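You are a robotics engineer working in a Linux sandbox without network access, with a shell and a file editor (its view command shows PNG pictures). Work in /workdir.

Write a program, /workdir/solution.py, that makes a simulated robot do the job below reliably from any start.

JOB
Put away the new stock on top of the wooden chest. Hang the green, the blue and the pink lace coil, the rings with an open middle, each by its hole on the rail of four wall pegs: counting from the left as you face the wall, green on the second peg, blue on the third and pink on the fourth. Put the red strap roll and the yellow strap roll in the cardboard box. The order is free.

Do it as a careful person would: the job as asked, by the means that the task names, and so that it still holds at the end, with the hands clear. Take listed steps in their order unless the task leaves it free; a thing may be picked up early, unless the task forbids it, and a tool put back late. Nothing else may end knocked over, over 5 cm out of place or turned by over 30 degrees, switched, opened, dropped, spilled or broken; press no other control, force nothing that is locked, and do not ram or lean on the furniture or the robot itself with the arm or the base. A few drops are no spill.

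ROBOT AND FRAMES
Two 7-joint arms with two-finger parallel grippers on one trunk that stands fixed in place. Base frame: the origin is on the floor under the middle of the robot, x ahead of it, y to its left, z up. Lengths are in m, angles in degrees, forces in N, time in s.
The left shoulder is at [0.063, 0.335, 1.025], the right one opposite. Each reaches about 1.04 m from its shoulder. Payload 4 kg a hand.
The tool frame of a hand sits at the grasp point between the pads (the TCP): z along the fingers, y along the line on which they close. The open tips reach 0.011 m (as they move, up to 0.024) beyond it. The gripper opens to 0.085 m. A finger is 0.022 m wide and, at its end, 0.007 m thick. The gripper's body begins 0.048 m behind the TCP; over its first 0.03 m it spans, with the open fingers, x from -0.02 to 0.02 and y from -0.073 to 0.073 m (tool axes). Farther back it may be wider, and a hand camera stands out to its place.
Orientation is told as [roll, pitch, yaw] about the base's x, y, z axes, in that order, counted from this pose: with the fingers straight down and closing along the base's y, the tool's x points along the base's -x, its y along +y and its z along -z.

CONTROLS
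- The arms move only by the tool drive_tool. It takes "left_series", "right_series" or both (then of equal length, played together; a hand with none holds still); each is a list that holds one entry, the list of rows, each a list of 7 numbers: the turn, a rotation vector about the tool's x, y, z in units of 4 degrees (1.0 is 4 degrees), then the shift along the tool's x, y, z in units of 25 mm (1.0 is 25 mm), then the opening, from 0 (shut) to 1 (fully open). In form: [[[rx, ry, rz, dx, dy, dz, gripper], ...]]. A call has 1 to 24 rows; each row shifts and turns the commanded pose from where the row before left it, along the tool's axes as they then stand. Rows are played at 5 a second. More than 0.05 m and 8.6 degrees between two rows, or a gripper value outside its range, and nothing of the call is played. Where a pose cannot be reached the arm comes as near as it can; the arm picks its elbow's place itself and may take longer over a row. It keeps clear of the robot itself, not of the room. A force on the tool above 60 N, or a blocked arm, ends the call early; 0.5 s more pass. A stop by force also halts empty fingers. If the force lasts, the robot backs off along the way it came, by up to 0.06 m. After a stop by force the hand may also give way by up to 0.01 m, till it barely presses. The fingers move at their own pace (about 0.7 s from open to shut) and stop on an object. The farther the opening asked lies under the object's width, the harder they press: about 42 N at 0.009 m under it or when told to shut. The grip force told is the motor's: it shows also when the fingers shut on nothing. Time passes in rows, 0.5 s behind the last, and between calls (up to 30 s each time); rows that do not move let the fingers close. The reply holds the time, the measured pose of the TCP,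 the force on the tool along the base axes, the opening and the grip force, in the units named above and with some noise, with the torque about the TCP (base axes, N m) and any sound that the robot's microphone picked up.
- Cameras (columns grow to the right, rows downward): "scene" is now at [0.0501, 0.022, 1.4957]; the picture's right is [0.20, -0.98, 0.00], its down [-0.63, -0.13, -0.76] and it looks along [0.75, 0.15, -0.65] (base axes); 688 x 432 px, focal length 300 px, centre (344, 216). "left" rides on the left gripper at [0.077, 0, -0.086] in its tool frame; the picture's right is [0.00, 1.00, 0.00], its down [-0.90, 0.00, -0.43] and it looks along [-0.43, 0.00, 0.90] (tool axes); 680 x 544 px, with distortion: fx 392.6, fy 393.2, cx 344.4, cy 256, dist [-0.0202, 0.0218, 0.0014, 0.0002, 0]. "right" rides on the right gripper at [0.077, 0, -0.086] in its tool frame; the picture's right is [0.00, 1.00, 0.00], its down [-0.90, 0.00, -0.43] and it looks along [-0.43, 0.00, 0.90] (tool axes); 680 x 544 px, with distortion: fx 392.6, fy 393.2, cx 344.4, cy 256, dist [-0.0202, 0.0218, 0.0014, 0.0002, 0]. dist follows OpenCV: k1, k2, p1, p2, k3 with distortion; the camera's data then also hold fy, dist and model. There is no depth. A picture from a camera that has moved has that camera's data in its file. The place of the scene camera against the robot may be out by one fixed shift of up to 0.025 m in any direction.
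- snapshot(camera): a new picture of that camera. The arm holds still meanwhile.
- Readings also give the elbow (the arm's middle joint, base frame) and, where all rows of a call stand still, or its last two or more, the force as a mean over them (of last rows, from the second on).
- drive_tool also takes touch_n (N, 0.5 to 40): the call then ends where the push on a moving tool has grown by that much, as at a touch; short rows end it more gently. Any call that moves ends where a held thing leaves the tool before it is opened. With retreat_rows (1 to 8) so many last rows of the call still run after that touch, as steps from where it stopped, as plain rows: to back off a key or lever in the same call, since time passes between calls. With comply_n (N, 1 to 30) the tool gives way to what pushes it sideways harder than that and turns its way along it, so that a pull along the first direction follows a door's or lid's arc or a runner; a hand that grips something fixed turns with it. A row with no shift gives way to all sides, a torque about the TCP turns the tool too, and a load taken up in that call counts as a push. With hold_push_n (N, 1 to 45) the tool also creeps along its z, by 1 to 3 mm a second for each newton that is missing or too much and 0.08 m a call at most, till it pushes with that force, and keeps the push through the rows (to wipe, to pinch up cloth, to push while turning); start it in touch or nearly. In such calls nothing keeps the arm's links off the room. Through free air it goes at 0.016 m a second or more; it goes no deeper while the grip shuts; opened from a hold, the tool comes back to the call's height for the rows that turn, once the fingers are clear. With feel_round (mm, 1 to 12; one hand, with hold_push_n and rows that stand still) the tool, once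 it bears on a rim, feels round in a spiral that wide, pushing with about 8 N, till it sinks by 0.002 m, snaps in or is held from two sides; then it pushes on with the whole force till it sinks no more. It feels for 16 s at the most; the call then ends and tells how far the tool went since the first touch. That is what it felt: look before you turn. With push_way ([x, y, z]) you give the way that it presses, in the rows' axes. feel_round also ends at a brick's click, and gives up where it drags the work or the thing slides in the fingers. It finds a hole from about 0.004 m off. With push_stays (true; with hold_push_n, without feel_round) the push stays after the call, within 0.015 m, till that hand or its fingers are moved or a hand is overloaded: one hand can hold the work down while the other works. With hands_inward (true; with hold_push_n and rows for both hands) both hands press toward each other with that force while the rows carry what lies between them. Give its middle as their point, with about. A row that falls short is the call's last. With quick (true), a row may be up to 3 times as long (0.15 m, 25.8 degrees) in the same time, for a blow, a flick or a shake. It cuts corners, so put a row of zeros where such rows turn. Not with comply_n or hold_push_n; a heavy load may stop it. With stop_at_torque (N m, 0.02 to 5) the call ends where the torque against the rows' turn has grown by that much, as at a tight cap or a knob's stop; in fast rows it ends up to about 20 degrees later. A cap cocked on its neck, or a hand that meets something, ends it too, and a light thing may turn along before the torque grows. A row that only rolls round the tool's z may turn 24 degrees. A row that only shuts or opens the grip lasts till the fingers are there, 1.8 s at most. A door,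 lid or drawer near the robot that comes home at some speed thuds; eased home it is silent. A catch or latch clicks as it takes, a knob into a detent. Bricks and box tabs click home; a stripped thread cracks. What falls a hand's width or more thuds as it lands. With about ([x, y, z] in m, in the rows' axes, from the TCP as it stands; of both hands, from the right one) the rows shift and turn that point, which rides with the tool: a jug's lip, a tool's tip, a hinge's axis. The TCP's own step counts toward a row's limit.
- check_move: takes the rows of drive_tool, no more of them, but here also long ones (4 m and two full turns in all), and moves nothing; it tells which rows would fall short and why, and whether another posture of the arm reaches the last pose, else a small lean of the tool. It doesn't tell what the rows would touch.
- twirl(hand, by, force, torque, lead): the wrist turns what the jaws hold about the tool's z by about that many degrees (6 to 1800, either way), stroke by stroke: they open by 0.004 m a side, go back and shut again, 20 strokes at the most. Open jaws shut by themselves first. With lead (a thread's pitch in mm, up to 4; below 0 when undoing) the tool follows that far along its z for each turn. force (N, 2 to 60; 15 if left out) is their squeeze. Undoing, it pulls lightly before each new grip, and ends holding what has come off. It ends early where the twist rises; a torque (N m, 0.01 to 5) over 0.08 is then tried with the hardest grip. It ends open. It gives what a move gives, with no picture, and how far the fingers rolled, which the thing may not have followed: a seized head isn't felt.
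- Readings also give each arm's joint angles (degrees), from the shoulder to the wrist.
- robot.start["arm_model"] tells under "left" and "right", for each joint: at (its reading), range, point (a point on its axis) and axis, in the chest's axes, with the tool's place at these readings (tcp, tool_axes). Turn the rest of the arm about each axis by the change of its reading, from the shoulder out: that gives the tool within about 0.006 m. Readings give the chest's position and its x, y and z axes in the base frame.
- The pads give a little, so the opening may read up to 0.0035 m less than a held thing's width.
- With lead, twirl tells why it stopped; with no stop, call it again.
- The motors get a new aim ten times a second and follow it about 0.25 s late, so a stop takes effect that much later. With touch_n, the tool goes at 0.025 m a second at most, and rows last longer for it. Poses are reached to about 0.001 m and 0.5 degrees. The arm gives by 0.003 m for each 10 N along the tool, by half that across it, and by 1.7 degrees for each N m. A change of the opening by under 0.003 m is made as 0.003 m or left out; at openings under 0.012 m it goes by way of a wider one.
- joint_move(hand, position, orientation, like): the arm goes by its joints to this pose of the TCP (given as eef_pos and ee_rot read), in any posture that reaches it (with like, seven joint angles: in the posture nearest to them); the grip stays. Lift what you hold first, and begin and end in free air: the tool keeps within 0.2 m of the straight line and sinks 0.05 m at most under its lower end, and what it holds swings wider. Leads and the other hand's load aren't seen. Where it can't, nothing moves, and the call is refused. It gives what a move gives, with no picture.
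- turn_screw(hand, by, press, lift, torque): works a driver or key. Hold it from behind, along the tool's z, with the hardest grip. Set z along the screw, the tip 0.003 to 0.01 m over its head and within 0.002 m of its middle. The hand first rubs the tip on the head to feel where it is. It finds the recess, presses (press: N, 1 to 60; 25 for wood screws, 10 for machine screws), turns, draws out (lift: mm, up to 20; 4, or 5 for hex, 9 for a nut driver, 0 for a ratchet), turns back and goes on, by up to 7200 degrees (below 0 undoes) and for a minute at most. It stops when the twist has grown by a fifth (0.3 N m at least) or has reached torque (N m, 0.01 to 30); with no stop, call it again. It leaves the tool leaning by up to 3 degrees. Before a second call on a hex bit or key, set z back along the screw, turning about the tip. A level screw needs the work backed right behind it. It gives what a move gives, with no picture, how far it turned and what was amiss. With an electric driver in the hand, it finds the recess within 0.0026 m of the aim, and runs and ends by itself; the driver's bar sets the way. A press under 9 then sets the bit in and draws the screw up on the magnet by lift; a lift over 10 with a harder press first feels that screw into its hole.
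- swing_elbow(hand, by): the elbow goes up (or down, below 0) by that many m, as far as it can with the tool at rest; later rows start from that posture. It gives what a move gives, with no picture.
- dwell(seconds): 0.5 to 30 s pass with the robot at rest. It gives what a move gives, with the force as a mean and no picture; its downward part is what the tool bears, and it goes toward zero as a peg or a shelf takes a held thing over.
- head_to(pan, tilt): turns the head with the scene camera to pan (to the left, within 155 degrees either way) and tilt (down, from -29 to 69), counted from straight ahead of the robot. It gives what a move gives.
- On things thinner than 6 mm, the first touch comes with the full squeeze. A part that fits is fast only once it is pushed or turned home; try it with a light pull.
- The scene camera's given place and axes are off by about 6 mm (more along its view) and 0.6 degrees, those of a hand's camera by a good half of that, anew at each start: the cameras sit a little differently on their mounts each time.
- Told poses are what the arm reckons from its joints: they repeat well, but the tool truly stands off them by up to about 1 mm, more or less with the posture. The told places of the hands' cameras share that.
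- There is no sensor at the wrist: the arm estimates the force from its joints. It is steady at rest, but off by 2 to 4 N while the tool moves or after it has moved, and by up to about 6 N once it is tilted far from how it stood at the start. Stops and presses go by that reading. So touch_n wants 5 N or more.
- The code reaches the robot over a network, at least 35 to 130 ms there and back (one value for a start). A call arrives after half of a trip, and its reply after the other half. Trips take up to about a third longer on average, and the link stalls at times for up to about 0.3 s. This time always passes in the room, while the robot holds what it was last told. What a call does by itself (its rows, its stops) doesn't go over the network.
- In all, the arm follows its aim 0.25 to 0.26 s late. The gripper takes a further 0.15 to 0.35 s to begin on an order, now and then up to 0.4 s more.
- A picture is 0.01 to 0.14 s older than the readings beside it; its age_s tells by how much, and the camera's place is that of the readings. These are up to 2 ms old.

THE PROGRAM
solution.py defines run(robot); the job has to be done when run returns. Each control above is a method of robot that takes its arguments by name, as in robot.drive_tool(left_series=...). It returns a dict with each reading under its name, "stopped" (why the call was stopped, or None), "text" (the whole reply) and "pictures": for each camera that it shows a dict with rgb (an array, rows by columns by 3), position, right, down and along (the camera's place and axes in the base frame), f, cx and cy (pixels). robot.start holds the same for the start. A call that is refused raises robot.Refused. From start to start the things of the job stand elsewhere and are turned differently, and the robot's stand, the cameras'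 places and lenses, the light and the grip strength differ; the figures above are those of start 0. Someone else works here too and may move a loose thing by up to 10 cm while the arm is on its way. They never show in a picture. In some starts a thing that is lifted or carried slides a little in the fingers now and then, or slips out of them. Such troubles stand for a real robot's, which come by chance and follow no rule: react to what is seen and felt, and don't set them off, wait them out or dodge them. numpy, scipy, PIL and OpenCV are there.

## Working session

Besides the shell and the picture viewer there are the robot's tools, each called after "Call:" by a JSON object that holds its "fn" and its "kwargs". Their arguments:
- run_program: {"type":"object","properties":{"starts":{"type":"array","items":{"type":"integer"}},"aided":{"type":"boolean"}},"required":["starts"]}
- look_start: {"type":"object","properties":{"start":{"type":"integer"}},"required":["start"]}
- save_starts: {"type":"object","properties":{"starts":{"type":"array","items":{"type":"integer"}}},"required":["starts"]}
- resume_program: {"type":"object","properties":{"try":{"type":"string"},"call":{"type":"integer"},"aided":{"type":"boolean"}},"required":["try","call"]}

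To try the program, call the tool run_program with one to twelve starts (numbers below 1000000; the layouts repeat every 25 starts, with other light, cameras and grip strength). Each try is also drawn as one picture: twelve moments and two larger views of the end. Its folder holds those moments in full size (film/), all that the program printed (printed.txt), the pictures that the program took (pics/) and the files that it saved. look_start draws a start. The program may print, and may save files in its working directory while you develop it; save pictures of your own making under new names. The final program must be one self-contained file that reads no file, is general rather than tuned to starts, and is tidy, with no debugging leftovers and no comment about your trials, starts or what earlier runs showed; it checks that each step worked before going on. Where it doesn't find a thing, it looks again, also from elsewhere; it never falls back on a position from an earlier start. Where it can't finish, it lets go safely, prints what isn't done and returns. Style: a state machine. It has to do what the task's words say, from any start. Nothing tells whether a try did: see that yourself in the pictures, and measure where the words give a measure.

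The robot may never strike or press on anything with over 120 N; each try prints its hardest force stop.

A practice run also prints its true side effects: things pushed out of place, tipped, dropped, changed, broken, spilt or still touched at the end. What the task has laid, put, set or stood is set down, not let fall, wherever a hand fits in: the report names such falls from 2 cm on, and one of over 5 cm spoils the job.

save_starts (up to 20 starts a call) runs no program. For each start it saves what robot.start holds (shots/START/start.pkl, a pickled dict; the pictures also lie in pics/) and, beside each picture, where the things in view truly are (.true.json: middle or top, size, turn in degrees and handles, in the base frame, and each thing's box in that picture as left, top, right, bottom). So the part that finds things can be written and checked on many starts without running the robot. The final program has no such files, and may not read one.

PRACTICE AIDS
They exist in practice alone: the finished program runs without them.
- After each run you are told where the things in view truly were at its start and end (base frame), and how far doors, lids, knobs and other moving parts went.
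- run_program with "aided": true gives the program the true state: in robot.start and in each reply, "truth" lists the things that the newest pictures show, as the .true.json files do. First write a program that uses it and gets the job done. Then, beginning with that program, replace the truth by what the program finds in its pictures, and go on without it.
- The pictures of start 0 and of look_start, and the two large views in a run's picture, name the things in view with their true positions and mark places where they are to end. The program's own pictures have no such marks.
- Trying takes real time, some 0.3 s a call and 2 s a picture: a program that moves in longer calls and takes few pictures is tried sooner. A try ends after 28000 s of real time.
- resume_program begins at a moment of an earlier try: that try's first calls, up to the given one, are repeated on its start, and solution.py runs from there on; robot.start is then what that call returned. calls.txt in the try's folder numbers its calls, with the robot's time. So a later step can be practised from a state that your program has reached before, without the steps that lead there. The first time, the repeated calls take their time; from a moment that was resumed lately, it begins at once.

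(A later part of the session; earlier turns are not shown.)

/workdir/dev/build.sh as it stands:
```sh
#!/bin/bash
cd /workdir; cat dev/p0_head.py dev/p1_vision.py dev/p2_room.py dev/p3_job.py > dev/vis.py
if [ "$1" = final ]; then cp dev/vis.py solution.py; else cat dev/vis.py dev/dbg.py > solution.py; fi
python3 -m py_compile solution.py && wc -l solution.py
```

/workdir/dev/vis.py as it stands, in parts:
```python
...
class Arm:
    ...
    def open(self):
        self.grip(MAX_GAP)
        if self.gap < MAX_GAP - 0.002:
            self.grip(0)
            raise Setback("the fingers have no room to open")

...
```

View /workdir/runs/024_start13/film.png

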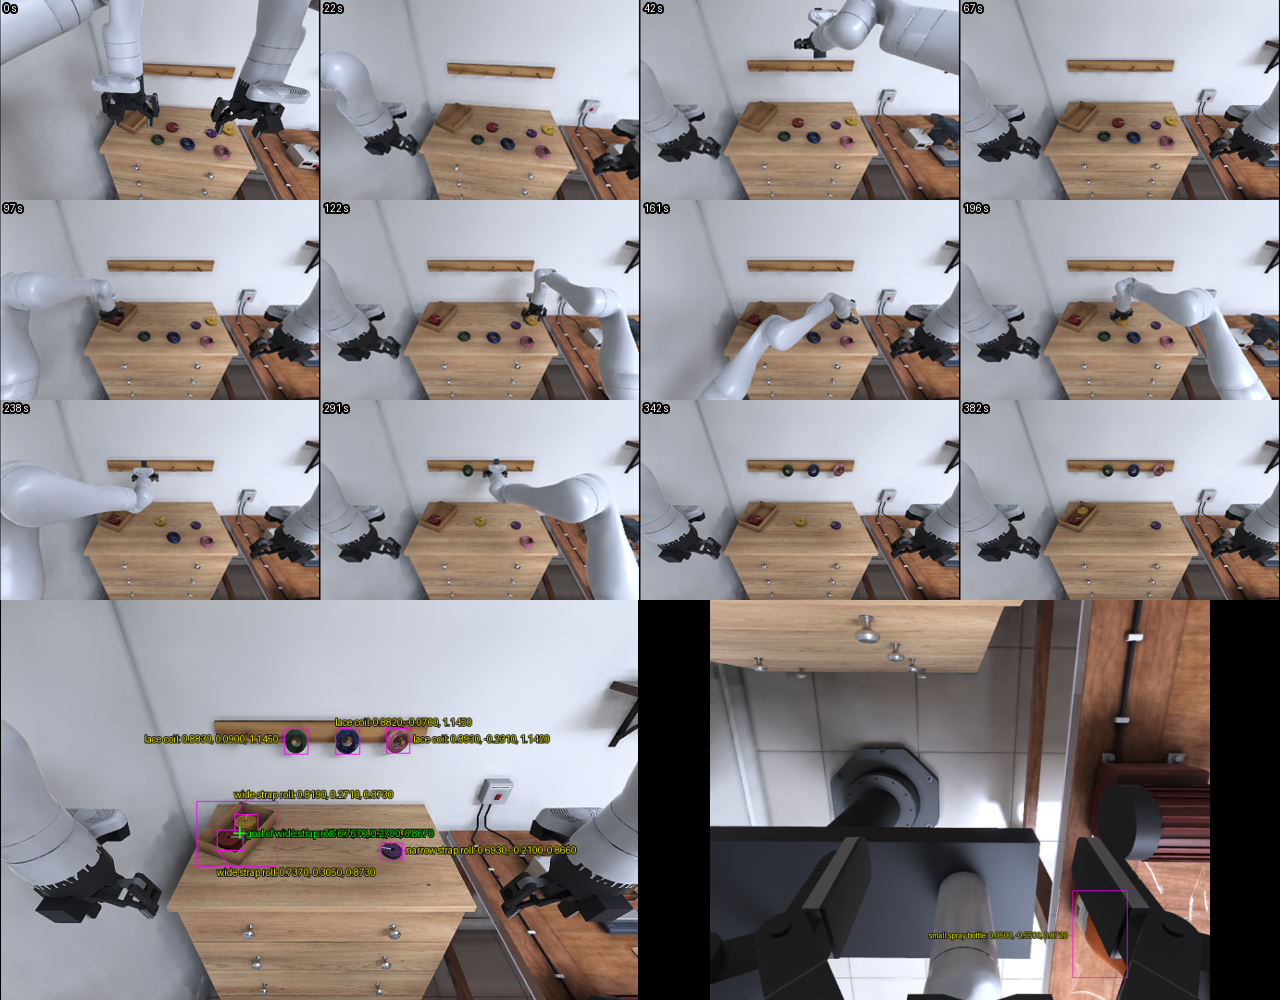

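```bash
cd /workdir; ls runs/024_start13 runs/024_start13/pics | head -80; cut -c1-200 runs/024_start13/calls.txt | sed -n 1,175p
```

```text
runs/024_start13:
calls.txt
film
film.png
pics
printed.txt
solution.py

runs/024_start13/pics:
000_left.json
000_left.png
000_right.json
000_right.png
000_scene.json
000_scene.png
004_left.json
004_left.png
010_right.json
010_right.png
014_scene.json
014_scene.png
017_left.json
017_left.png
019_left.json
019_left.png
023_right.json
023_right.png
026_right.json
026_right.png
028_right.json
028_right.png
039_scene.json
039_scene.png
042_left.json
042_left.png
044_left.json
044_left.png
047_left.json
047_left.png
052_left.json
052_left.png
060_left.json
060_left.png
062_scene.json
062_scene.png
067_right.json
067_right.png
069_right.json
069_right.png
072_right.json
072_right.png
076_right.json
076_right.png
085_scene.json
085_scene.png
088_left.json
088_left.png
090_left.json
090_left.png
099_scene.json
099_scene.png
101_right.json
101_right.png
103_right.json
103_right.png
106_right.json
106_right.png
110_right.json
110_right.png
119_scene.json
119_scene.png
121_left.json
121_left.png
123_left.json
123_left.png
126_left.json
126_left.png
132_left.json
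132_left.png
134_left.json
1 5.6 s drive_tool
2 6.7 s drive_tool
3 6.8 s snapshot
4 10.7 s drive_tool
5 16.2 s drive_tool
6 17.2 s drive_tool
7 17.3 s snapshot
8 21.7 s drive_tool
9 22.9 s head_to
10 23.1 s snapshot
11 29.2 s drive_tool
12 29.3 s snapshot
13 31.2 s drive_tool
14 31.4 s snapshot
15 35.8 s drive_tool
16 40.0 s drive_tool
17 40.2 s snapshot
18 42.1 s drive_tool
19 42.2 s snapshot
20 45.9 s drive_tool
21 46.0 s snapshot
22 50.8 s drive_tool
23 54.5 s drive_tool
24 57.9 s drive_tool
25 59.9 s drive_tool
26 61.4 s drive_tool
27 63.7 s drive_tool
28 67.0 s drive_tool
29 67.1 s snapshot
30 73.7 s drive_tool
31 73.8 s snapshot
32 77.1 s drive_tool
33 77.3 s snapshot
34 82.0 s drive_tool
35 82.1 s snapshot
36 84.4 s drive_tool
37 85.8 s drive_tool
38 88.4 s drive_tool
39 88.5 s snapshot
40 93.2 s drive_tool
41 96.8 s drive_tool
42 98.9 s drive_tool
43 100.4 s drive_tool
44 102.0 s drive_tool
45 102.2 s snapshot
46 106.3 s drive_tool
47 106.4 s snapshot
48 109.9 s drive_tool
49 112.0 s joint_move
50 114.7 s drive_tool
51 114.9 s snapshot
52 117.1 s drive_tool
53 117.2 s snapshot
54 121.9 s drive_tool
55 122.1 s snapshot
56 124.7 s drive_tool
57 126.5 s drive_tool
58 127.9 s drive_tool
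59 128.0 s snapshot
60 132.3 s drive_tool
61 136.1 s drive_tool
62 138.1 s drive_tool
63 139.8 s drive_tool
64 141.5 s drive_tool
65 144.8 s drive_tool
66 145.0 s snapshot
67 152.7 s drive_tool
68 152.8 s snapshot
69 155.5 s drive_tool
70 155.6 s snapshot
71 160.1 s drive_tool
72 161.3 s drive_tool
73 163.5 s drive_tool
74 165.5 s drive_tool
75 166.7 s drive_tool
76 172.0 s drive_tool
77 172.1 s snapshot
78 177.9 s drive_tool
79 178.0 s snapshot
80 180.5 s drive_tool
81 180.7 s snapshot
82 185.0 s drive_tool
83 185.1 s snapshot
84 187.3 s drive_tool
85 188.7 s drive_tool
86 191.4 s drive_tool
87 191.6 s snapshot
88 195.9 s drive_tool
89 199.9 s drive_tool
90 202.2 s drive_tool
91 203.9 s drive_tool
92 205.5 s drive_tool
93 209.4 s drive_tool
94 209.6 s snapshot
95 214.4 s drive_tool
96 214.5 s snapshot
97 217.2 s drive_tool
98 217.3 s snapshot
99 222.7 s drive_tool
100 222.8 s snapshot
101 225.5 s drive_tool
102 226.9 s drive_tool
103 232.6 s drive_tool
104 237.6 s joint_move
105 237.7 s snapshot
106 242.3 s drive_tool
107 242.4 s snapshot
108 247.1 s drive_tool
109 249.7 s drive_tool
110 251.5 s drive_tool
111 253.2 s drive_tool
112 258.0 s drive_tool
113 258.1 s snapshot
114 263.4 s drive_tool
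115 263.5 s snapshot
116 265.9 s drive_tool
117 266.1 s snapshot
118 270.8 s drive_tool
119 270.9 s snapshot
120 272.9 s drive_tool
121 274.3 s drive_tool
122 278.4 s drive_tool
123 281.3 s joint_move
124 281.4 s snapshot
125 286.1 s drive_tool
126 286.2 s snapshot
127 290.8 s drive_tool
128 293.6 s drive_tool
129 295.3 s drive_tool
130 297.1 s drive_tool
131 302.0 s drive_tool
132 302.1 s snapshot
133 306.3 s drive_tool
134 306.4 s snapshot
135 308.9 s drive_tool
136 309.0 s snapshot
137 313.4 s drive_tool
138 313.5 s snapshot
139 315.8 s drive_tool
140 317.9 s drive_tool
141 322.1 s drive_tool
142 322.2 s snapshot
143 326.9 s drive_tool
144 327.0 s snapshot
145 331.8 s drive_tool
146 334.5 s drive_tool
147 336.1 s drive_tool
148 337.8 s drive_tool
149 341.6 s drive_tool
150 341.8 s snapshot
151 348.3 s drive_tool
152 348.4 s snapshot
153 350.6 s drive_tool
154 350.7 s snapshot
155 355.2 s drive_tool
156 355.3 s snapshot
157 357.9 s drive_tool
158 360.1 s drive_tool
159 362.5 s drive_tool
160 362.7 s snapshot
161 367.1 s drive_tool
162 371.1 s drive_tool
163 373.6 s drive_tool
164 375.2 s drive_tool
165 376.7 s drive_tool
166 376.8 s snapshot
167 381.6 s drive_tool
168 381.7 s snapshot
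```

```bash
cd /workdir; cp solution.py dev/old/final_a.py; dev/build.sh
```

```text
1714 solution.py
```

Call:
{"fn": "run_program", "kwargs": {"starts": [13], "aided": true}}

```text
start 13: the program ran to its end; ended at 317 s after 140 calls; force stops 0; side effects: none; picture: runs/025_start13/film.png
truly, at the start (base frame, m): lace coil middle [0.597, -0.063, 0.871], turned -131.0 degrees; third coil peg top [0.885, -0.07, 1.162], turned -90.0 degrees; lace coil middle [0.605, 0.106, 0.871], turned -100.0 degrees; second coil peg top [0.885, 0.09, 1.162], turned -90.0 degrees; lace coil middle [0.566, -0.243, 0.871], turned -35.0 degrees; fourth coil peg top [0.885, -0.23, 1.162], turned -90.0 degrees; wide strap roll middle [0.712, 0.027, 0.869], turned -98.0 degrees; order box middle [0.767, 0.279, 0.885], turned -24.0 degrees; wide strap roll middle [0.727, -0.316, 0.869], turned -39.0 degrees
truly, at the end (base frame, m): lace coil middle [0.882, -0.07, 1.145], turned -65.0 degrees; third coil peg top [0.885, -0.07, 1.162], turned -90.0 degrees; lace coil middle [0.881, 0.09, 1.143], turned 16.0 degrees; second coil peg top [0.885, 0.09, 1.162], turned -90.0 degrees; lace coil middle [0.889, -0.23, 1.142], turned 106.0 degrees; fourth coil peg top [0.885, -0.23, 1.162], turned -90.0 degrees; wide strap roll middle [0.744, 0.303, 0.873], turned -71.0 degrees; order box middle [0.767, 0.279, 0.885], turned -24.0 degrees; wide strap roll middle [0.815, 0.258, 0.873], turned -8.0 degrees; small spray bottle middle [0.05, -0.55, 0.872], turned 0.0 degrees; narrow strap roll middle [0.693, -0.21, 0.866], turned 78.0 degrees
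truly, parts that move: top stock chest drawer slides from 0 (shut) to 343 (open) mm: 0 at the start, 0 to 0 on the way, 0 at the end; second stock chest drawer slides from 0 (shut) to 343 (open) mm: 0 at the start, 0 to 0 on the way, 0 at the end; bench power switch turns from -14 (shut) to 14 (open) degrees: -14 at the start, -14 to -14 on the way, -14 at the end
```

```bash
cd /workdir; grep -n "==" runs/025_start13/log.txt | sed -n 1,40p | tr '\n' ';'; echo; n=$(grep -n "== AIM yellow" runs/025_start13/log.txt | head -1 | cut -d: -f1); sed -n "$n,$((n+75))p" runs/025_start13/log.txt | grep -v "seen \(green\|blue\|pink\|box\|red\)" | cut -c1-210; cat runs/024_start13/pics/090_left.json | head -40 | tr -d '\n '
```

```text
1:== FIND_CHEST None call 0;26:== FIND_PEGS None call 10;37:== FEEL_TOP None call 19;51:== SURVEY None call 27;61:== CHOOSE None call 29;62:== AIM red call 29;71:== GRASP red call 33;77:== BOX red call 37;91:== SURVEY red call 45;101:== CHOOSE red call 47;102:== AIM yellow call 47;116:== GRASP yellow call 53;122:== RELAY yellow call 57;134:== SURVEY yellow call 64;144:== CHOOSE yellow call 66;145:== AIM yellow call 66;158:== GRASP yellow call 70;164:== BOX yellow call 74;179:== SURVEY yellow call 82;189:== CHOOSE yellow call 84;190:== AIM green call 84;199:== GRASP green call 88;205:== HANG green call 92;219:== SURVEY green call 101;229:== CHOOSE green call 103;230:== AIM blue call 103;239:== GRASP blue call 107;245:== HANG blue call 111;259:== SURVEY blue call 120;269:== CHOOSE blue call 122;270:== AIM pink call 122;279:== GRASP pink call 126;285:== HANG pink call 130;298:== SURVEY pink call 138;308:== CHOOSE pink call 140;309:== FINISH pink call 140;
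== AIM yellow call 47
      plan grasp cost 13.5 right [ 0.7315 -0.3171  0.8784] heading 0 tilt 0 pull None direct False (0.4s)
  #48 111.0 drive r p [0.4257, -0.3308, 1.0698] rpy [-9.2, -0.5, -176.8] q [-29, 10, -26, 92, -4, 79, 7] F [-0.6, 1.0, -0.4] gap 0.0851 
  #49 113.0 joint r p [0.4264, -0.3306, 1.0688] rpy [-9.2, -0.6, -176.8] q [-22, 10, -18, 92, -5, 79, 9] F [-1.1, 0.6, -0.6] gap 0.0851 
  #50 115.9 drive r p [0.7308, -0.3162, 0.9587] rpy [0.2, 0.0, -179.8] q [0, 58, -9, 27, 7, 94, -3] F [0.3, 0.7, -0.7] gap 0.0851 
  #51 snapshot {'camera': 'right'}
      seen yellow [ 0.7275 -0.3179  0.8681] yaw 180 lean 0 mf 0.4 dbt 3.3 *  | true [0.727, -0.316, 0.869] yaw 141 tilt 0 err [ 0.5 -1.9 -0.9]
      seen purple [ 0.693  -0.2115  0.8654] yaw 0 lean 0 mf 0.8 dbt 6.5 *  | true [0.693, -0.21, 0.866] yaw 78 tilt 0 err [ 0.  -1.5 -0.6]
      plan grasp cost 12.3 right [ 0.7275 -0.3179  0.8784] heading 0 tilt 0 pull None direct False (0.3s)
  #52 117.9 drive r p [0.7284, -0.3182, 0.9577] rpy [0.1, 0.0, -179.8] q [-1, 57, -9, 29, 7, 93, -3] F [0.7, 0.4, -0.7] gap 0.0851 
  #53 snapshot {'camera': 'right'}
      seen yellow [ 0.7276 -0.318   0.8682] yaw 0 lean 0 mf 0.3 dbt 3.2 *  | true [0.727, -0.316, 0.869] yaw 141 tilt 0 err [ 0.6 -2.  -0.8]
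      seen purple [ 0.6931 -0.2116  0.8654] yaw 0 lean 0 mf 0.6 dbt 6.9 *  | true [0.693, -0.21, 0.866] yaw 78 tilt 0 err [ 0.1 -1.6 -0.6]
== GRASP yellow call 53
  #54 122.8 drive r p [0.7268, -0.3176, 0.878] rpy [-0.2, -0.1, 179.8] q [-1, 58, -8, 42, 7, 79, -4] F [0.0, 0.5, 0.0] gap 0.0851 
  #55 snapshot {'camera': 'right'}
      in hand [-0.0006 -0.0002  0.0118] level tilt -0 yaw 180  | true [0.727, -0.316, 0.869] yaw 141 tilt 0 err [-0.8 -1.3 -2.8]
  #56 125.5 drive r p [0.7268, -0.3175, 0.8785] rpy [-0.2, 0.0, 179.9] q [-2, 58, -9, 42, 7, 79, -4] F [0.0, 0.5, 0.1] gap 0.0741 
  #57 126.9 drive r p [0.7266, -0.3174, 0.9581] rpy [-0.2, -0.1, 179.9] q [-1, 57, -8, 30, 7, 92, -3] F [0.7, 0.0, -1.3] gap 0.0741 
== RELAY yellow call 57
      plan relay cost 5.8  [ 0.6928 -0.081   0.8806] heading 0 tilt 0 pull None direct True (0.2s)
  #58 129.5 drive r p [0.6932, -0.0814, 0.9596] rpy [0.3, 0.0, 179.9] q [20, 61, -6, 20, 6, 98, -22] F [0.9, 0.2, -1.6] gap 0.0741 
  #59 snapshot {'camera': 'right'}
      seen purple [ 0.693  -0.212   0.8655] yaw 0 lean 0 mf 0.3 dbt 7.1 *  | true [0.693, -0.21, 0.866] yaw 78 tilt 0 err [-0.  -2.  -0.5]
      plan relay cost 5.8  [ 0.6928 -0.081   0.8806] heading 0 tilt 0 pull None direct True (0.1s)
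  #60 134.0 drive r p [0.6939, -0.0803, 0.8894] rpy [0.3, 0.0, 179.8] q [19, 61, -6, 33, 6, 85, -23] F [0.7, 0.9, -1.5] gap 0.0741 
  #61 138.2 drive r p [0.694, -0.0802, 0.8787] rpy [-0.1, 0.0, 180.0] q [19, 61, -7, 35, 6, 82, -23] F [0.7, 1.0, -0.1] gap 0.0741 stopped in row 17 (right hand): the force on the tool changed by as much as was
  #62 140.2 drive r p [0.6942, -0.0798, 0.8789] rpy [0.2, 0.0, -180.0] q [19, 61, -6, 35, 6, 83, -23] F [0.2, 1.1, 0.1] gap 0.0741 stopped in row 7 (right hand): the force on the tool changed by as much as was 
  #63 141.9 drive r p [0.6942, -0.0798, 0.8789] rpy [0.2, 0.0, -180.0] q [19, 61, -6, 35, 6, 83, -23] F [0.3, 1.3, -0.6] gap 0.0849 
  #64 143.7 drive r p [0.6919, -0.0819, 0.9599] rpy [0.2, 0.0, 180.0] q [20, 61, -6, 21, 5, 97, -22] F [0.6, 0.4, -0.3] gap 0.0849 
== SURVEY yellow call 64
  #65 147.2 drive r p [0.3294, -0.3304, 1.0977] rpy [-0.5, 10.1, 179.7] q [-4, -13, -2, 109, -1, 74, 1] F [0.6, -0.8, -0.7] gap 0.0849 
  #66 snapshot {'camera': 'scene'}
      seen yellow [ 0.6936 -0.0798  0.8671] yaw 0 lean 0 mf 0.0 dbt 4.0 (kept)  | true [0.694, -0.079, 0.869] yaw 141 tilt 0 err [-0.4 -0.8 -1.9]
      seen purple [ 0.693  -0.212   0.8655] yaw 0 lean 0 mf 0.3 dbt 7.1 (kept)  | true [0.693, -0.21, 0.866] yaw 78 tilt 0 err [-0.  -2.  -0.5]
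== CHOOSE yellow call 66
== AIM yellow call 66
      plan grasp cost 4.8 left [ 0.6953 -0.0801  0.8813] heading -10 tilt 20 pull None direct True (0.8s)
  #67 153.2 drive l p [0.6953, -0.0794, 0.9597] rpy [-0.2, 20.0, 170.2] q [34, 55, -6, 37, 15, 70, -30] F [1.8, 1.7, -0.1] gap 0.0851 
  #68 snapshot {'camera': 'left'}
      seen yellow [ 0.6945 -0.0786  0.8685] yaw 0 lean 0 mf 0.4 dbt 3.3 *  | true [0.694, -0.079, 0.869] yaw 141 tilt 0 err [ 0.5  0.4 -0.5]
      seen purple [ 0.6929 -0.2104  0.8656] yaw 0 lean 0 mf 0.2 dbt 4.9 *  | true [0.693, -0.21, 0.866] yaw 78 tilt 0 err [-0.1 -0.4 -0.4]
      plan grasp cost 3.1 left [ 0.6962 -0.0789  0.8813] heading -10 tilt 20 pull None direct True (0.7s)
  #69 155.8 drive l p [0.6965, -0.0794, 0.9618] rpy [-0.2, 20.1, 169.7] q [34, 55, -6, 36, 15, 70, -29] F [1.8, 2.0, 0.2] gap 0.0851 
  #70 snapshot {'camera': 'left'}
      seen yellow [ 0.6944 -0.0784  0.8685] yaw 0 lean 0 mf 0.3 dbt 3.2 *  | true [0.694, -0.079, 0.869] yaw 141 tilt 0 err [ 0.4  0.6 -0.5]
      seen purple [ 0.6929 -0.21    0.8656] yaw 180 lean 0 mf 0.2 dbt 4.9 *  | true [0.693, -0.21, 0.866] yaw 78 tilt 0 err [-0.1 -0.  -0.4]
== GRASP yellow call 70
  #71 160.6 drive l p [0.6956, -0.0794, 0.8824] rpy [0.3, 20.0, 169.9] q [34, 57, -5, 46, 15, 58, -32] F [1.1, 0.9, -0.5] gap 0.0851 
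  #72 snapshot {'camera': 'left'}
      in hand [-0.0072 -0.0006  0.0129] level tilt 20 yaw 169  | true [0.694, -0.079, 0.869] yaw 141 tilt 0 err [-0.6  0.6 -1.2]
  #73 163.1 drive l p [0.6958, -0.0799, 0.8829] rpy [0.3, 20.0, 170.3] q [34, 57, -5, 46, 15, 58, -32] F [1.3, 1.0, 1.8] gap 0.0743 
  #74 164.5 drive l p [0.6965, -0.0783, 0.9598] rpy [0.3, 19.8, 169.8] q [34, 55, -6, 37, 14, 70, -29] F [0.7, -0.3, 0.4] gap 0.0743 
== BOX yellow call 74
      plan boxing cost 1.9  [0.8154 0.2598 0.8854] heading 22 tilt 20 pull None direct True (0.2s)
  #75 167.6 drive l p [0.8143, 0.2601, 0.9672] rpy [-0.3, 20.0, -158.3] q [9, 56, 0, 33, 10, 73, -32] F [2.7, 1.0, -0.1] gap 0.0743 
  #76 snapshot {'camera': 'left'}
      in hand [-0.0064 -0.0001  0.0127] level tilt 20 yaw 170  | true [0.813, 0.26, 0.954] yaw 172 tilt 1 err [-0.3 -0.4 -1. ]
  #77 172.1 drive l p [0.816, 0.2588, 0.8939] rpy [-0.3, 20.0, -158.4] q [9, 58, -1, 42, 12, 62, -35] F [0.9, -1.7, -0.3] gap 0.0743 
  #78 175.7 drive l p [0.8168, 0.2594, 0.8872] rpy [-0.2, 20.0, -158.3] q [9, 59, -1, 42, 12, 61, -35] F [0.3, -1.8, 1.4] gap 0.0743 stopped in row 15 (left hand): the force on the tool changed by as much as wa
  #79 178.2 drive l p [0.8163, 0.2592, 0.8871] rpy [0.3, 20.1, -158.2] q [8, 58, -1, 43, 12, 60, -35] F [0.4, -2.1, 0.7] gap 0.0743 stopped in row 9 (left hand): the force on the tool changed by as much as was 
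  #80 179.9 drive l p [0.8163, 0.2591, 0.8872] rpy [-0.2, 20.3, -158.4] q [9, 58, 0, 43, 12, 61, -35] F [0.7, -1.6, 0.3] gap 0.0851 
  #81 181.3 drive l p [0.8153, 0.2602, 0.9648] rpy [0.2, 19.8, -157.8] q [8, 57, -1, 32, 11, 73, -33] F [2.8, -0.3, 0.3] gap 0.0851 
  #82 snapshot {'camera': 'left'}
{"position":[0.724,-0.2931,1.0753],"right":[-0.7092,-0.705,-0.0021],"down":[-0.6826,0.6873,-0.248],"along":[0.1763,-0.1745,-0.9688],"f":392.6,"cx":344.4,"cy":256.0,"fy":393.2,"dist":[-0.0202,0.0218,0.0014,0.0002,0],"model":"radial","age_s":0.046}
```

```bash
cd /workdir; python3 - <<'EOF'
from PIL import Image
d="runs/024_start13/"
import glob
print(sorted(glob.glob(d+"film/*")))
ims=[Image.open(d+"pics/"+n+".png").convert("RGB") for n in ("085_scene","088_left","090_left","099_scene")]
W=Image.new("RGB",(1376,1090))
for i,im in enumerate(ims): W.paste(im,((i%2)*688,(i//2)*545))
W.save("/tmp/m.png")
EOF
```

```text
['runs/024_start13/film/00_0s.png', 'runs/024_start13/film/01_22s.png', 'runs/024_start13/film/02_42s.png', 'runs/024_start13/film/03_67s.png', 'runs/024_start13/film/04_97s.png', 'runs/024_start13/film/05_122s.png', 'runs/024_start13/film/06_161s.png', 'runs/024_start13/film/07_196s.png', 'runs/024_start13/film/08_238s.png', 'runs/024_start13/film/09_291s.png', 'runs/024_start13/film/10_342s.png', 'runs/024_start13/film/11_382s.png']
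```

View /tmp/m.png

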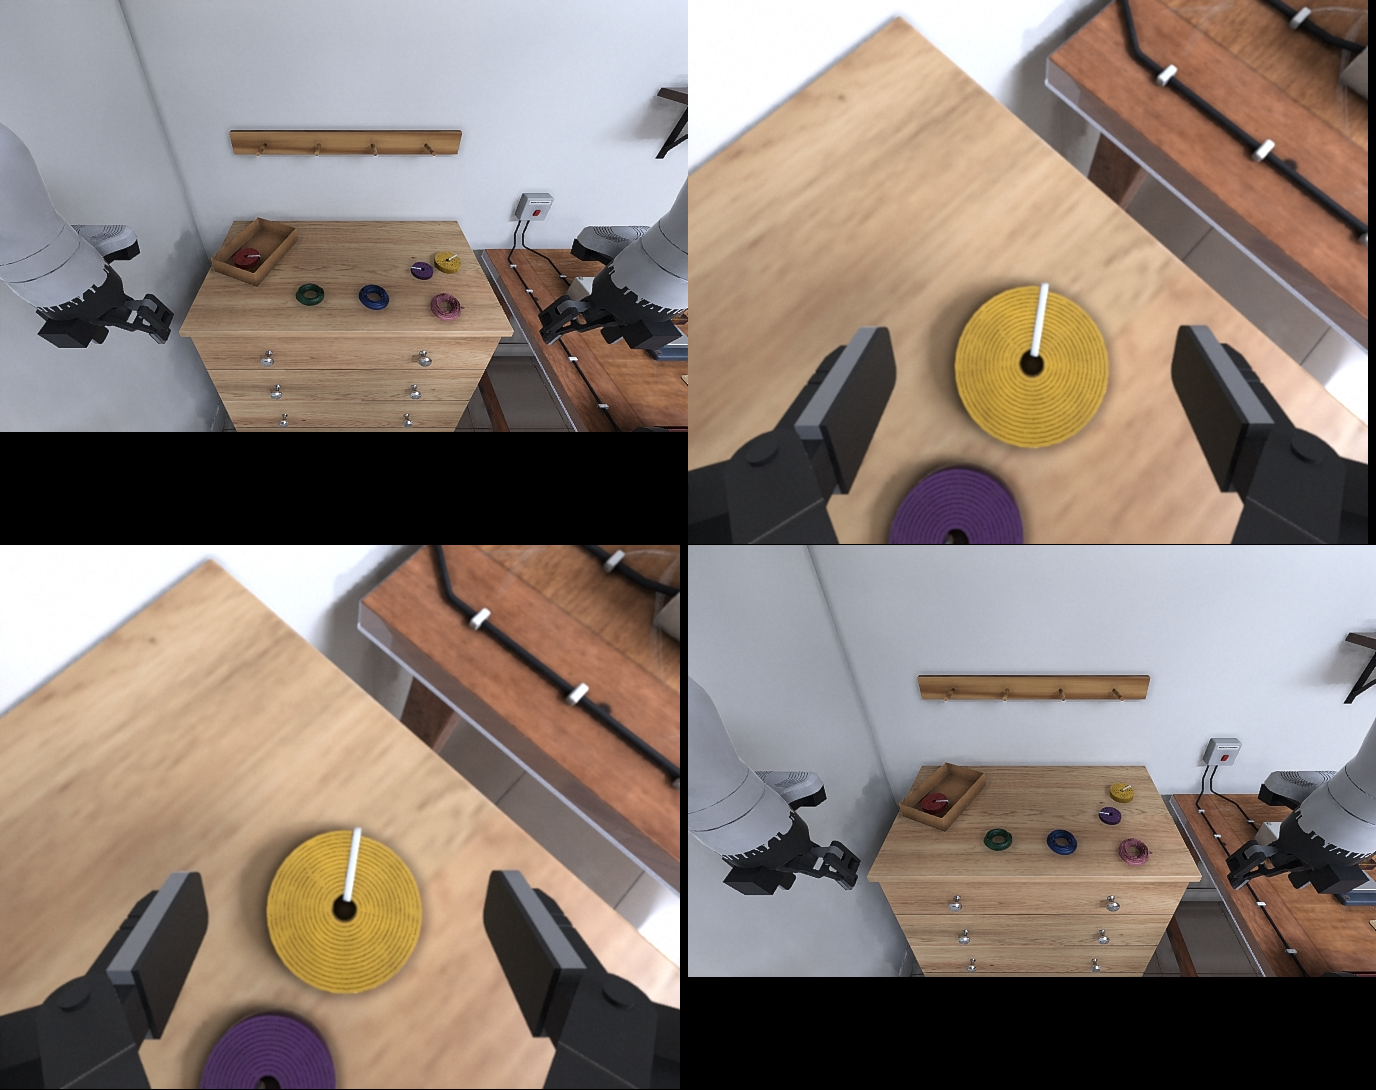

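```bash
cd /workdir; cat > solution.py <<'EOF'
import numpy as np
def run(robot):
    r = robot.start
    for k in ("clock","left_eef_pos","left_ee_rot","left_joint angles","left_elbow","left_contact_force","right_eef_pos","text"):
        print(k, r.get(k))
    r = robot.snapshot(camera="scene")
    print([(t["name"], t["centre"]) for t in r.get("truth", []) if "centre" in t])
EOF
```

```text
(no output)
```

Call:
{"fn": "resume_program", "kwargs": {"try": "024_start13", "call": 69, "aided": true}}

```text
start 13: the program ran to its end; ended at 156 s after 1 calls; force stops 0; side effects: none; picture: runs/026_start13/film.png
truly, at the start (base frame, m): lace coil middle [0.597, -0.063, 0.871], turned -131.0 degrees; third coil peg top [0.885, -0.07, 1.162], turned -90.0 degrees; lace coil middle [0.605, 0.106, 0.871], turned -100.0 degrees; second coil peg top [0.885, 0.09, 1.162], turned -90.0 degrees; lace coil middle [0.566, -0.243, 0.871], turned -35.0 degrees; fourth coil peg top [0.885, -0.23, 1.162], turned -90.0 degrees; wide strap roll middle [0.712, 0.027, 0.869], turned -98.0 degrees; order box middle [0.767, 0.279, 0.885], turned -24.0 degrees; wide strap roll middle [0.727, -0.316, 0.869], turned -39.0 degrees
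truly, at the end (base frame, m): lace coil middle [0.597, -0.063, 0.871], turned -131.0 degrees; third coil peg top [0.885, -0.07, 1.162], turned -90.0 degrees; lace coil middle [0.605, 0.106, 0.871], turned -100.0 degrees; second coil peg top [0.885, 0.09, 1.162], turned -90.0 degrees; lace coil middle [0.566, -0.243, 0.871], turned -35.0 degrees; fourth coil peg top [0.885, -0.23, 1.162], turned -90.0 degrees; wide strap roll middle [0.736, 0.305, 0.873], turned -87.0 degrees; order box middle [0.767, 0.279, 0.885], turned -24.0 degrees; wide strap roll middle [0.723, -0.291, 0.869], turned -55.0 degrees; narrow strap roll middle [0.693, -0.21, 0.866], turned 78.0 degrees; top stock chest drawer middle [0.657, 0.01, 0.732], slid to 0.0 (shut 0.0, open 0.343); bench power switch middle [0.905, -0.63, 0.922], turned to -14.0 degrees (shut -14.0, open 14.0); small spray bottle middle [0.05, -0.55, 0.872], turned 0.0 degrees
truly, parts that move: top stock chest drawer slides from 0 (shut) to 343 (open) mm: 0 at the start, 0 to 0 on the way, 0 at the end; second stock chest drawer slides from 0 (shut) to 343 (open) mm: 0 at the start, 0 to 0 on the way, 0 at the end; bench power switch turns from -14 (shut) to 14 (open) degrees: -14 at the start, -14 to -14 on the way, -14 at the end
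clock 155.5
left_eef_pos [0.7217, -0.29, 0.9603]
left_ee_rot [-0.1, 39.8, 134.9]
left_joint angles [40.9, 70.9, -15.9, 13.7, 14.7, 56.1, 0.6]
left_elbow [0.364, 0.074, 1.1637]
left_contact_force [0.9, 2.2, 1.8]
right_eef_pos [0.3305, -0.331, 1.1005]
text clock: 155.5
left_eef_pos: [0.7217, -0.29, 0.9603]
left_ee_rot: [-0.1, 39.8, 134.9]
left_contact_force: [0.9, 2.2, 1.8]
left_wrist_torque: [-0.11, 0.27, -0.29]
left_finger_gap: 0.0851
left_grip_force: 0.0
left_joint angles: [40.9, 70.9, -15.9, 13.7, 14.7, 56.1, 0.6]
left_elbow: [0.364, 0.074, 1.1637]
right_eef_pos: [0.3305, -0.331, 1.1005]
right_ee_rot: [0.0, 9.9, -179.6]
right_contact_force: [0.9, -0.4, -1.2]
right_wrist_torque: [-0.06, 0.2, 0.02]
right_finger_gap: 0.0851
right_grip_force: 0.1
right_joint angles: [-9.5, -13.1, -6.4, 108.3, -2.1, 74.8, 3.9]
right_elbow: [-0.0351, -0.3199, 1.4338]
left joints allow a turn about the tool's z of: [180.0, -180.0]
chest position: [-0.0, 0.0, 1.0247]
chest axes: [[1.0, 0.0, 0.0], [0.0, 1.0, 0.0], [0.0, 0.0, 1.0]]
head pan, tilt: [0.0, 35.0]
[('lace coil', [0.597, -0.063, 0.871]), ('lace coil', [0.605, 0.106, 0.871]), ('lace coil', [0.566, -0.243, 0.871]), ('wide strap roll', [0.736, 0.305, 0.873]), ('order box', [0.767, 0.279, 0.885]), ('wide strap roll', [0.723, -0.291, 0.869]), ('narrow strap roll', [0.693, -0.21, 0.866]), ('top stock chest drawer', [0.657, 0.01, 0.732]), ('bench power switch', [0.905, -0.63, 0.922])]
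```

Call:
{"fn": "resume_program", "kwargs": {"try": "024_start13", "call": 71, "aided": true}}

```text
start 13: the program ran to its end; ended at 160 s after 1 calls; force stops 0; side effects: chest roll yellow is still touched; picture: runs/027_start13/film.png
truly, at the start (base frame, m): lace coil middle [0.597, -0.063, 0.871], turned -131.0 degrees; third coil peg top [0.885, -0.07, 1.162], turned -90.0 degrees; lace coil middle [0.605, 0.106, 0.871], turned -100.0 degrees; second coil peg top [0.885, 0.09, 1.162], turned -90.0 degrees; lace coil middle [0.566, -0.243, 0.871], turned -35.0 degrees; fourth coil peg top [0.885, -0.23, 1.162], turned -90.0 degrees; wide strap roll middle [0.712, 0.027, 0.869], turned -98.0 degrees; order box middle [0.767, 0.279, 0.885], turned -24.0 degrees; wide strap roll middle [0.727, -0.316, 0.869], turned -39.0 degrees
truly, at the end (base frame, m): lace coil middle [0.597, -0.063, 0.871], turned -131.0 degrees; third coil peg top [0.885, -0.07, 1.162], turned -90.0 degrees; second coil peg top [0.885, 0.09, 1.162], turned -90.0 degrees; lace coil middle [0.566, -0.243, 0.871], turned -35.0 degrees; fourth coil peg top [0.885, -0.23, 1.162], turned -90.0 degrees; wide strap roll middle [0.736, 0.305, 0.873], turned -87.0 degrees; order box middle [0.767, 0.279, 0.885], turned -24.0 degrees; wide strap roll middle [0.79, -0.268, 0.869], turned -53.0 degrees; narrow strap roll middle [0.693, -0.21, 0.866], turned 78.0 degrees; top stock chest drawer middle [0.657, 0.01, 0.732], slid to 0.0 (shut 0.0, open 0.343); bench power switch middle [0.905, -0.63, 0.922], turned to -14.0 degrees (shut -14.0, open 14.0); small spray bottle middle [0.05, -0.55, 0.872], turned 0.0 degrees
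truly, parts that move: top stock chest drawer slides from 0 (shut) to 343 (open) mm: 0 at the start, 0 to 0 on the way, 0 at the end; bench power switch turns from -14 (shut) to 14 (open) degrees: -14 at the start, -14 to -14 on the way, -14 at the end
clock 160.1
left_eef_pos [0.7267, -0.2892, 0.8927]
left_ee_rot [-0.8, 41.1, 134.6]
left_joint angles [39.5, 70.7, -14.3, 27.6, 15.6, 41.4, -2.1]
left_elbow [0.369, 0.082, 1.1647]
left_contact_force [-0.7, 4.2, 8.8]
right_eef_pos [0.3303, -0.3309, 1.1006]
text clock: 160.1
left_eef_pos: [0.7267, -0.2892, 0.8927]
left_ee_rot: [-0.8, 41.1, 134.6]
left_contact_force: [-0.7, 4.2, 8.8]
left_wrist_torque: [0.16, -0.25, -0.24]
left_finger_gap: 0.0856
left_grip_force: 1.7
left_joint angles: [39.5, 70.7, -14.3, 27.6, 15.6, 41.4, -2.1]
left_elbow: [0.369, 0.082, 1.1647]
right_eef_pos: [0.3303, -0.3309, 1.1006]
right_ee_rot: [0.0, 9.9, -179.6]
right_contact_force: [1.1, -0.2, -1.2]
right_wrist_torque: [-0.09, 0.2, 0.01]
right_finger_gap: 0.0851
right_grip_force: 0.1
right_joint angles: [-9.5, -13.1, -6.4, 108.3, -2.1, 74.8, 3.9]
right_elbow: [-0.0351, -0.3199, 1.4338]
left joints allow a turn about the tool's z of: [180.0, -190.0]
chest position: [-0.0002, 0.0001, 1.0247]
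chest axes: [[1.0, 0.0, 0.0002], [0.0, 1.0, -0.0001], [-0.0002, 0.0001, 1.0]]
head pan, tilt: [0.0, 35.0]
[('lace coil', [0.597, -0.063, 0.871]), ('lace coil', [0.566, -0.243, 0.871]), ('wide strap roll', [0.736, 0.305, 0.873]), ('order box', [0.767, 0.279, 0.885]), ('wide strap roll', [0.79, -0.268, 0.869]), ('narrow strap roll', [0.693, -0.21, 0.866]), ('top stock chest drawer', [0.657, 0.01, 0.732]), ('bench power switch', [0.905, -0.63, 0.922]), ('small spray bottle', [0.05, -0.55, 0.872])]
```

Call:
{"fn": "resume_program", "kwargs": {"try": "024_start13", "call": 73, "aided": true}}

```text
start 13: the program ran to its end; ended at 164 s after 1 calls; force stops 0; side effects: none; picture: runs/028_start13/film.png
truly, at the start (base frame, m): lace coil middle [0.597, -0.063, 0.871], turned -131.0 degrees; third coil peg top [0.885, -0.07, 1.162], turned -90.0 degrees; lace coil middle [0.605, 0.106, 0.871], turned -100.0 degrees; second coil peg top [0.885, 0.09, 1.162], turned -90.0 degrees; lace coil middle [0.566, -0.243, 0.871], turned -35.0 degrees; fourth coil peg top [0.885, -0.23, 1.162], turned -90.0 degrees; wide strap roll middle [0.712, 0.027, 0.869], turned -98.0 degrees; order box middle [0.767, 0.279, 0.885], turned -24.0 degrees; wide strap roll middle [0.727, -0.316, 0.869], turned -39.0 degrees
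truly, at the end (base frame, m): lace coil middle [0.597, -0.063, 0.871], turned -131.0 degrees; third coil peg top [0.885, -0.07, 1.162], turned -90.0 degrees; second coil peg top [0.885, 0.09, 1.162], turned -90.0 degrees; lace coil middle [0.566, -0.243, 0.871], turned -35.0 degrees; fourth coil peg top [0.885, -0.23, 1.162], turned -90.0 degrees; wide strap roll middle [0.736, 0.305, 0.873], turned -87.0 degrees; order box middle [0.767, 0.279, 0.885], turned -24.0 degrees; wide strap roll middle [0.789, -0.266, 0.869], turned -52.0 degrees; narrow strap roll middle [0.693, -0.21, 0.866], turned 78.0 degrees; top stock chest drawer middle [0.657, 0.01, 0.732], slid to 0.0 (shut 0.0, open 0.343); bench power switch middle [0.905, -0.63, 0.922], turned to -14.0 degrees (shut -14.0, open 14.0); small spray bottle middle [0.05, -0.55, 0.872], turned 0.0 degrees
truly, parts that move: top stock chest drawer slides from 0 (shut) to 343 (open) mm: 0 at the start, 0 to 0 on the way, 0 at the end; bench power switch turns from -14 (shut) to 14 (open) degrees: -14 at the start, -14 to -14 on the way, -14 at the end
clock 163.5
left_eef_pos [0.7259, -0.2895, 0.9499]
left_ee_rot [0.1, 40.4, 135.2]
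left_joint angles [40.4, 70.6, -15.2, 16.7, 14.2, 52.9, 0.2]
left_elbow [0.366, 0.078, 1.1657]
left_contact_force [0.2, 2.1, 1.2]
right_eef_pos [0.3305, -0.331, 1.1005]
text clock: 163.5
left_eef_pos: [0.7259, -0.2895, 0.9499]
left_ee_rot: [0.1, 40.4, 135.2]
left_contact_force: [0.2, 2.1, 1.2]
left_wrist_torque: [-0.06, 0.07, -0.28]
left_finger_gap: 0.0851
left_grip_force: 0.0
left_joint angles: [40.4, 70.6, -15.2, 16.7, 14.2, 52.9, 0.2]
left_elbow: [0.366, 0.078, 1.1657]
right_eef_pos: [0.3305, -0.331, 1.1005]
right_ee_rot: [0.0, 9.9, -179.6]
right_contact_force: [1.1, -0.2, -1.2]
right_wrist_torque: [-0.09, 0.19, 0.01]
right_finger_gap: 0.0851
right_grip_force: 0.1
right_joint angles: [-9.5, -13.1, -6.4, 108.3, -2.1, 74.8, 3.9]
right_elbow: [-0.0361, -0.3199, 1.4338]
left joints allow a turn about the tool's z of: [180.0, -180.0]
chest position: [-0.0, 0.0, 1.0247]
chest axes: [[1.0, 0.0, 0.0], [0.0, 1.0, 0.0], [0.0, 0.0, 1.0]]
head pan, tilt: [0.0, 35.0]
[('lace coil', [0.597, -0.063, 0.871]), ('lace coil', [0.566, -0.243, 0.871]), ('wide strap roll', [0.736, 0.305, 0.873]), ('order box', [0.767, 0.279, 0.885]), ('wide strap roll', [0.789, -0.266, 0.869]), ('narrow strap roll', [0.693, -0.21, 0.866]), ('top stock chest drawer', [0.657, 0.01, 0.732]), ('bench power switch', [0.905, -0.63, 0.922]), ('small spray bottle', [0.05, -0.55, 0.872])]
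```

```bash
cd /workdir; cat dev/t_plan.py; ls shots
```

```text
import sys,pickle,time,json,glob; sys.path.insert(0,'/workdir/dev')
from vis import *
np.set_printoptions(precision=3,suppress=True,linewidth=200)
class FL:
    def __init__(s): s.reading={}
    def set(s,h,q,gap=0.085):
        p,A,e=pose_for(h,q); s.reading.update({h+'_eef_pos':p,h+'_ee_rot':Rotation.from_matrix(A@np.diag([-1.,1,-1])).as_euler('xyz',degrees=True),h+'_elbow':e,h+'_joint angles':q,h+'_finger_gap':gap})
def world(T):
    pg=np.array(T['second']['top']); wall=pg[0]+0.065
    room=Room(np.array([wall,pg[1]-0.08,1.155]),0.86); room.set_pegs(np.array([[wall-0.107,pg[1]+0.16-0.16*k,1.16] for k in range(4)]))
    for n in SHAPES:
        if n in T: room.things[n]=Thing(n,np.array(T[n]['centre']),turn('z',T[n]['yaw']))
    L=FL(); arms=[Arm(L,h) for h in SIDES]
    for a in arms: L.set(a.side,joints_for(a.side,*a.park_pose))
    return room,L,arms,Planner(room,arms)
def desc(p): return 'c%.1f h%.0f t%.0f'%(p.cost,(bearing(p.axes[:,1])+270)%360-180,np.degrees(np.arctan2(p.axes[2,0],-p.axes[2,2])))
def go(P,L,a,pos,ax,gap=0.085):
    try: r=P.route(a,pos,ax)
    except Setback as e: r=[joints_for(a.side,pos,ax)]; L.set(a.side,r[-1],gap); return '[NOROUTE]'
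    L.set(a.side,r[-1],gap); return '' if len(r)==1 else '[via%d]'%(len(r)-1)
def simulate(T,tag):
    room,L,arms,P=world(T); out=[]; t0=time.time()
    for n in STOCK:
        s=n[:3]+':'
        for k in range(3):
            p=P.grasp(room.things[n])
            if not p: s+=' NOGRASP'; break
            a=p.arm; s+=' %s%s%s %s'%(go(P,L,a,*p.hover),a.side[0].upper(),'',desc(p))
            a.held=room.things.pop(n).in_tool(p.position,p.axes)
            g=P.goal(a,a.held) if p.direct else P.relay(a,a.held)
            if g.position is None or not np.isfinite(g.cost): s+=' NOPLACE'; a.held=None; break
            hang=p.direct and n in PEG_OF
            s+=' >'+go(P,L,a,*((g.position-STAND_OFF*room.peg_axes[:,2],g.axes) if hang else g.hover))+('' if p.direct else 'RELAY ')+desc(g)
            room.things[n]=a.held.in_base(g.position,g.axes); a.held=None
            if n in ROLLS and p.direct: s+=' @%s'%np.round(room.things['box'].local(room.things[n].centre)*1e3).astype(int)
            s+=go(P,L,a,*a.park_pose)
            if p.direct: break
        out.append(s)
    print(tag,'%.0fs'%(time.time()-t0),' | '.join(out))
if __name__=='__main__':
    import os
    if not os.path.exists('dev/truths.pkl'):
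        from data import *
        pickle.dump({i:truth_of(r) for i,r in all_runs().items()},open('dev/truths.pkl','wb'))
    for i,T in pickle.load(open('dev/truths.pkl','rb')).items(): simulate(T,i)
0
1
10
11
2
3
4
5
6
7
8
9
```

Call:
{"fn": "save_starts", "kwargs": {"starts": [12,13,14,15]}}

```text
shots/12: start.pkl, pics/000_scene.true.json, pics/000_right.true.json, pics/000_left.true.json
shots/13: start.pkl, pics/000_scene.true.json, pics/000_right.true.json, pics/000_left.true.json
shots/14: start.pkl, pics/000_scene.true.json, pics/000_right.true.json, pics/000_left.true.json
shots/15: start.pkl, pics/000_scene.true.json, pics/000_right.true.json, pics/000_left.true.json
```

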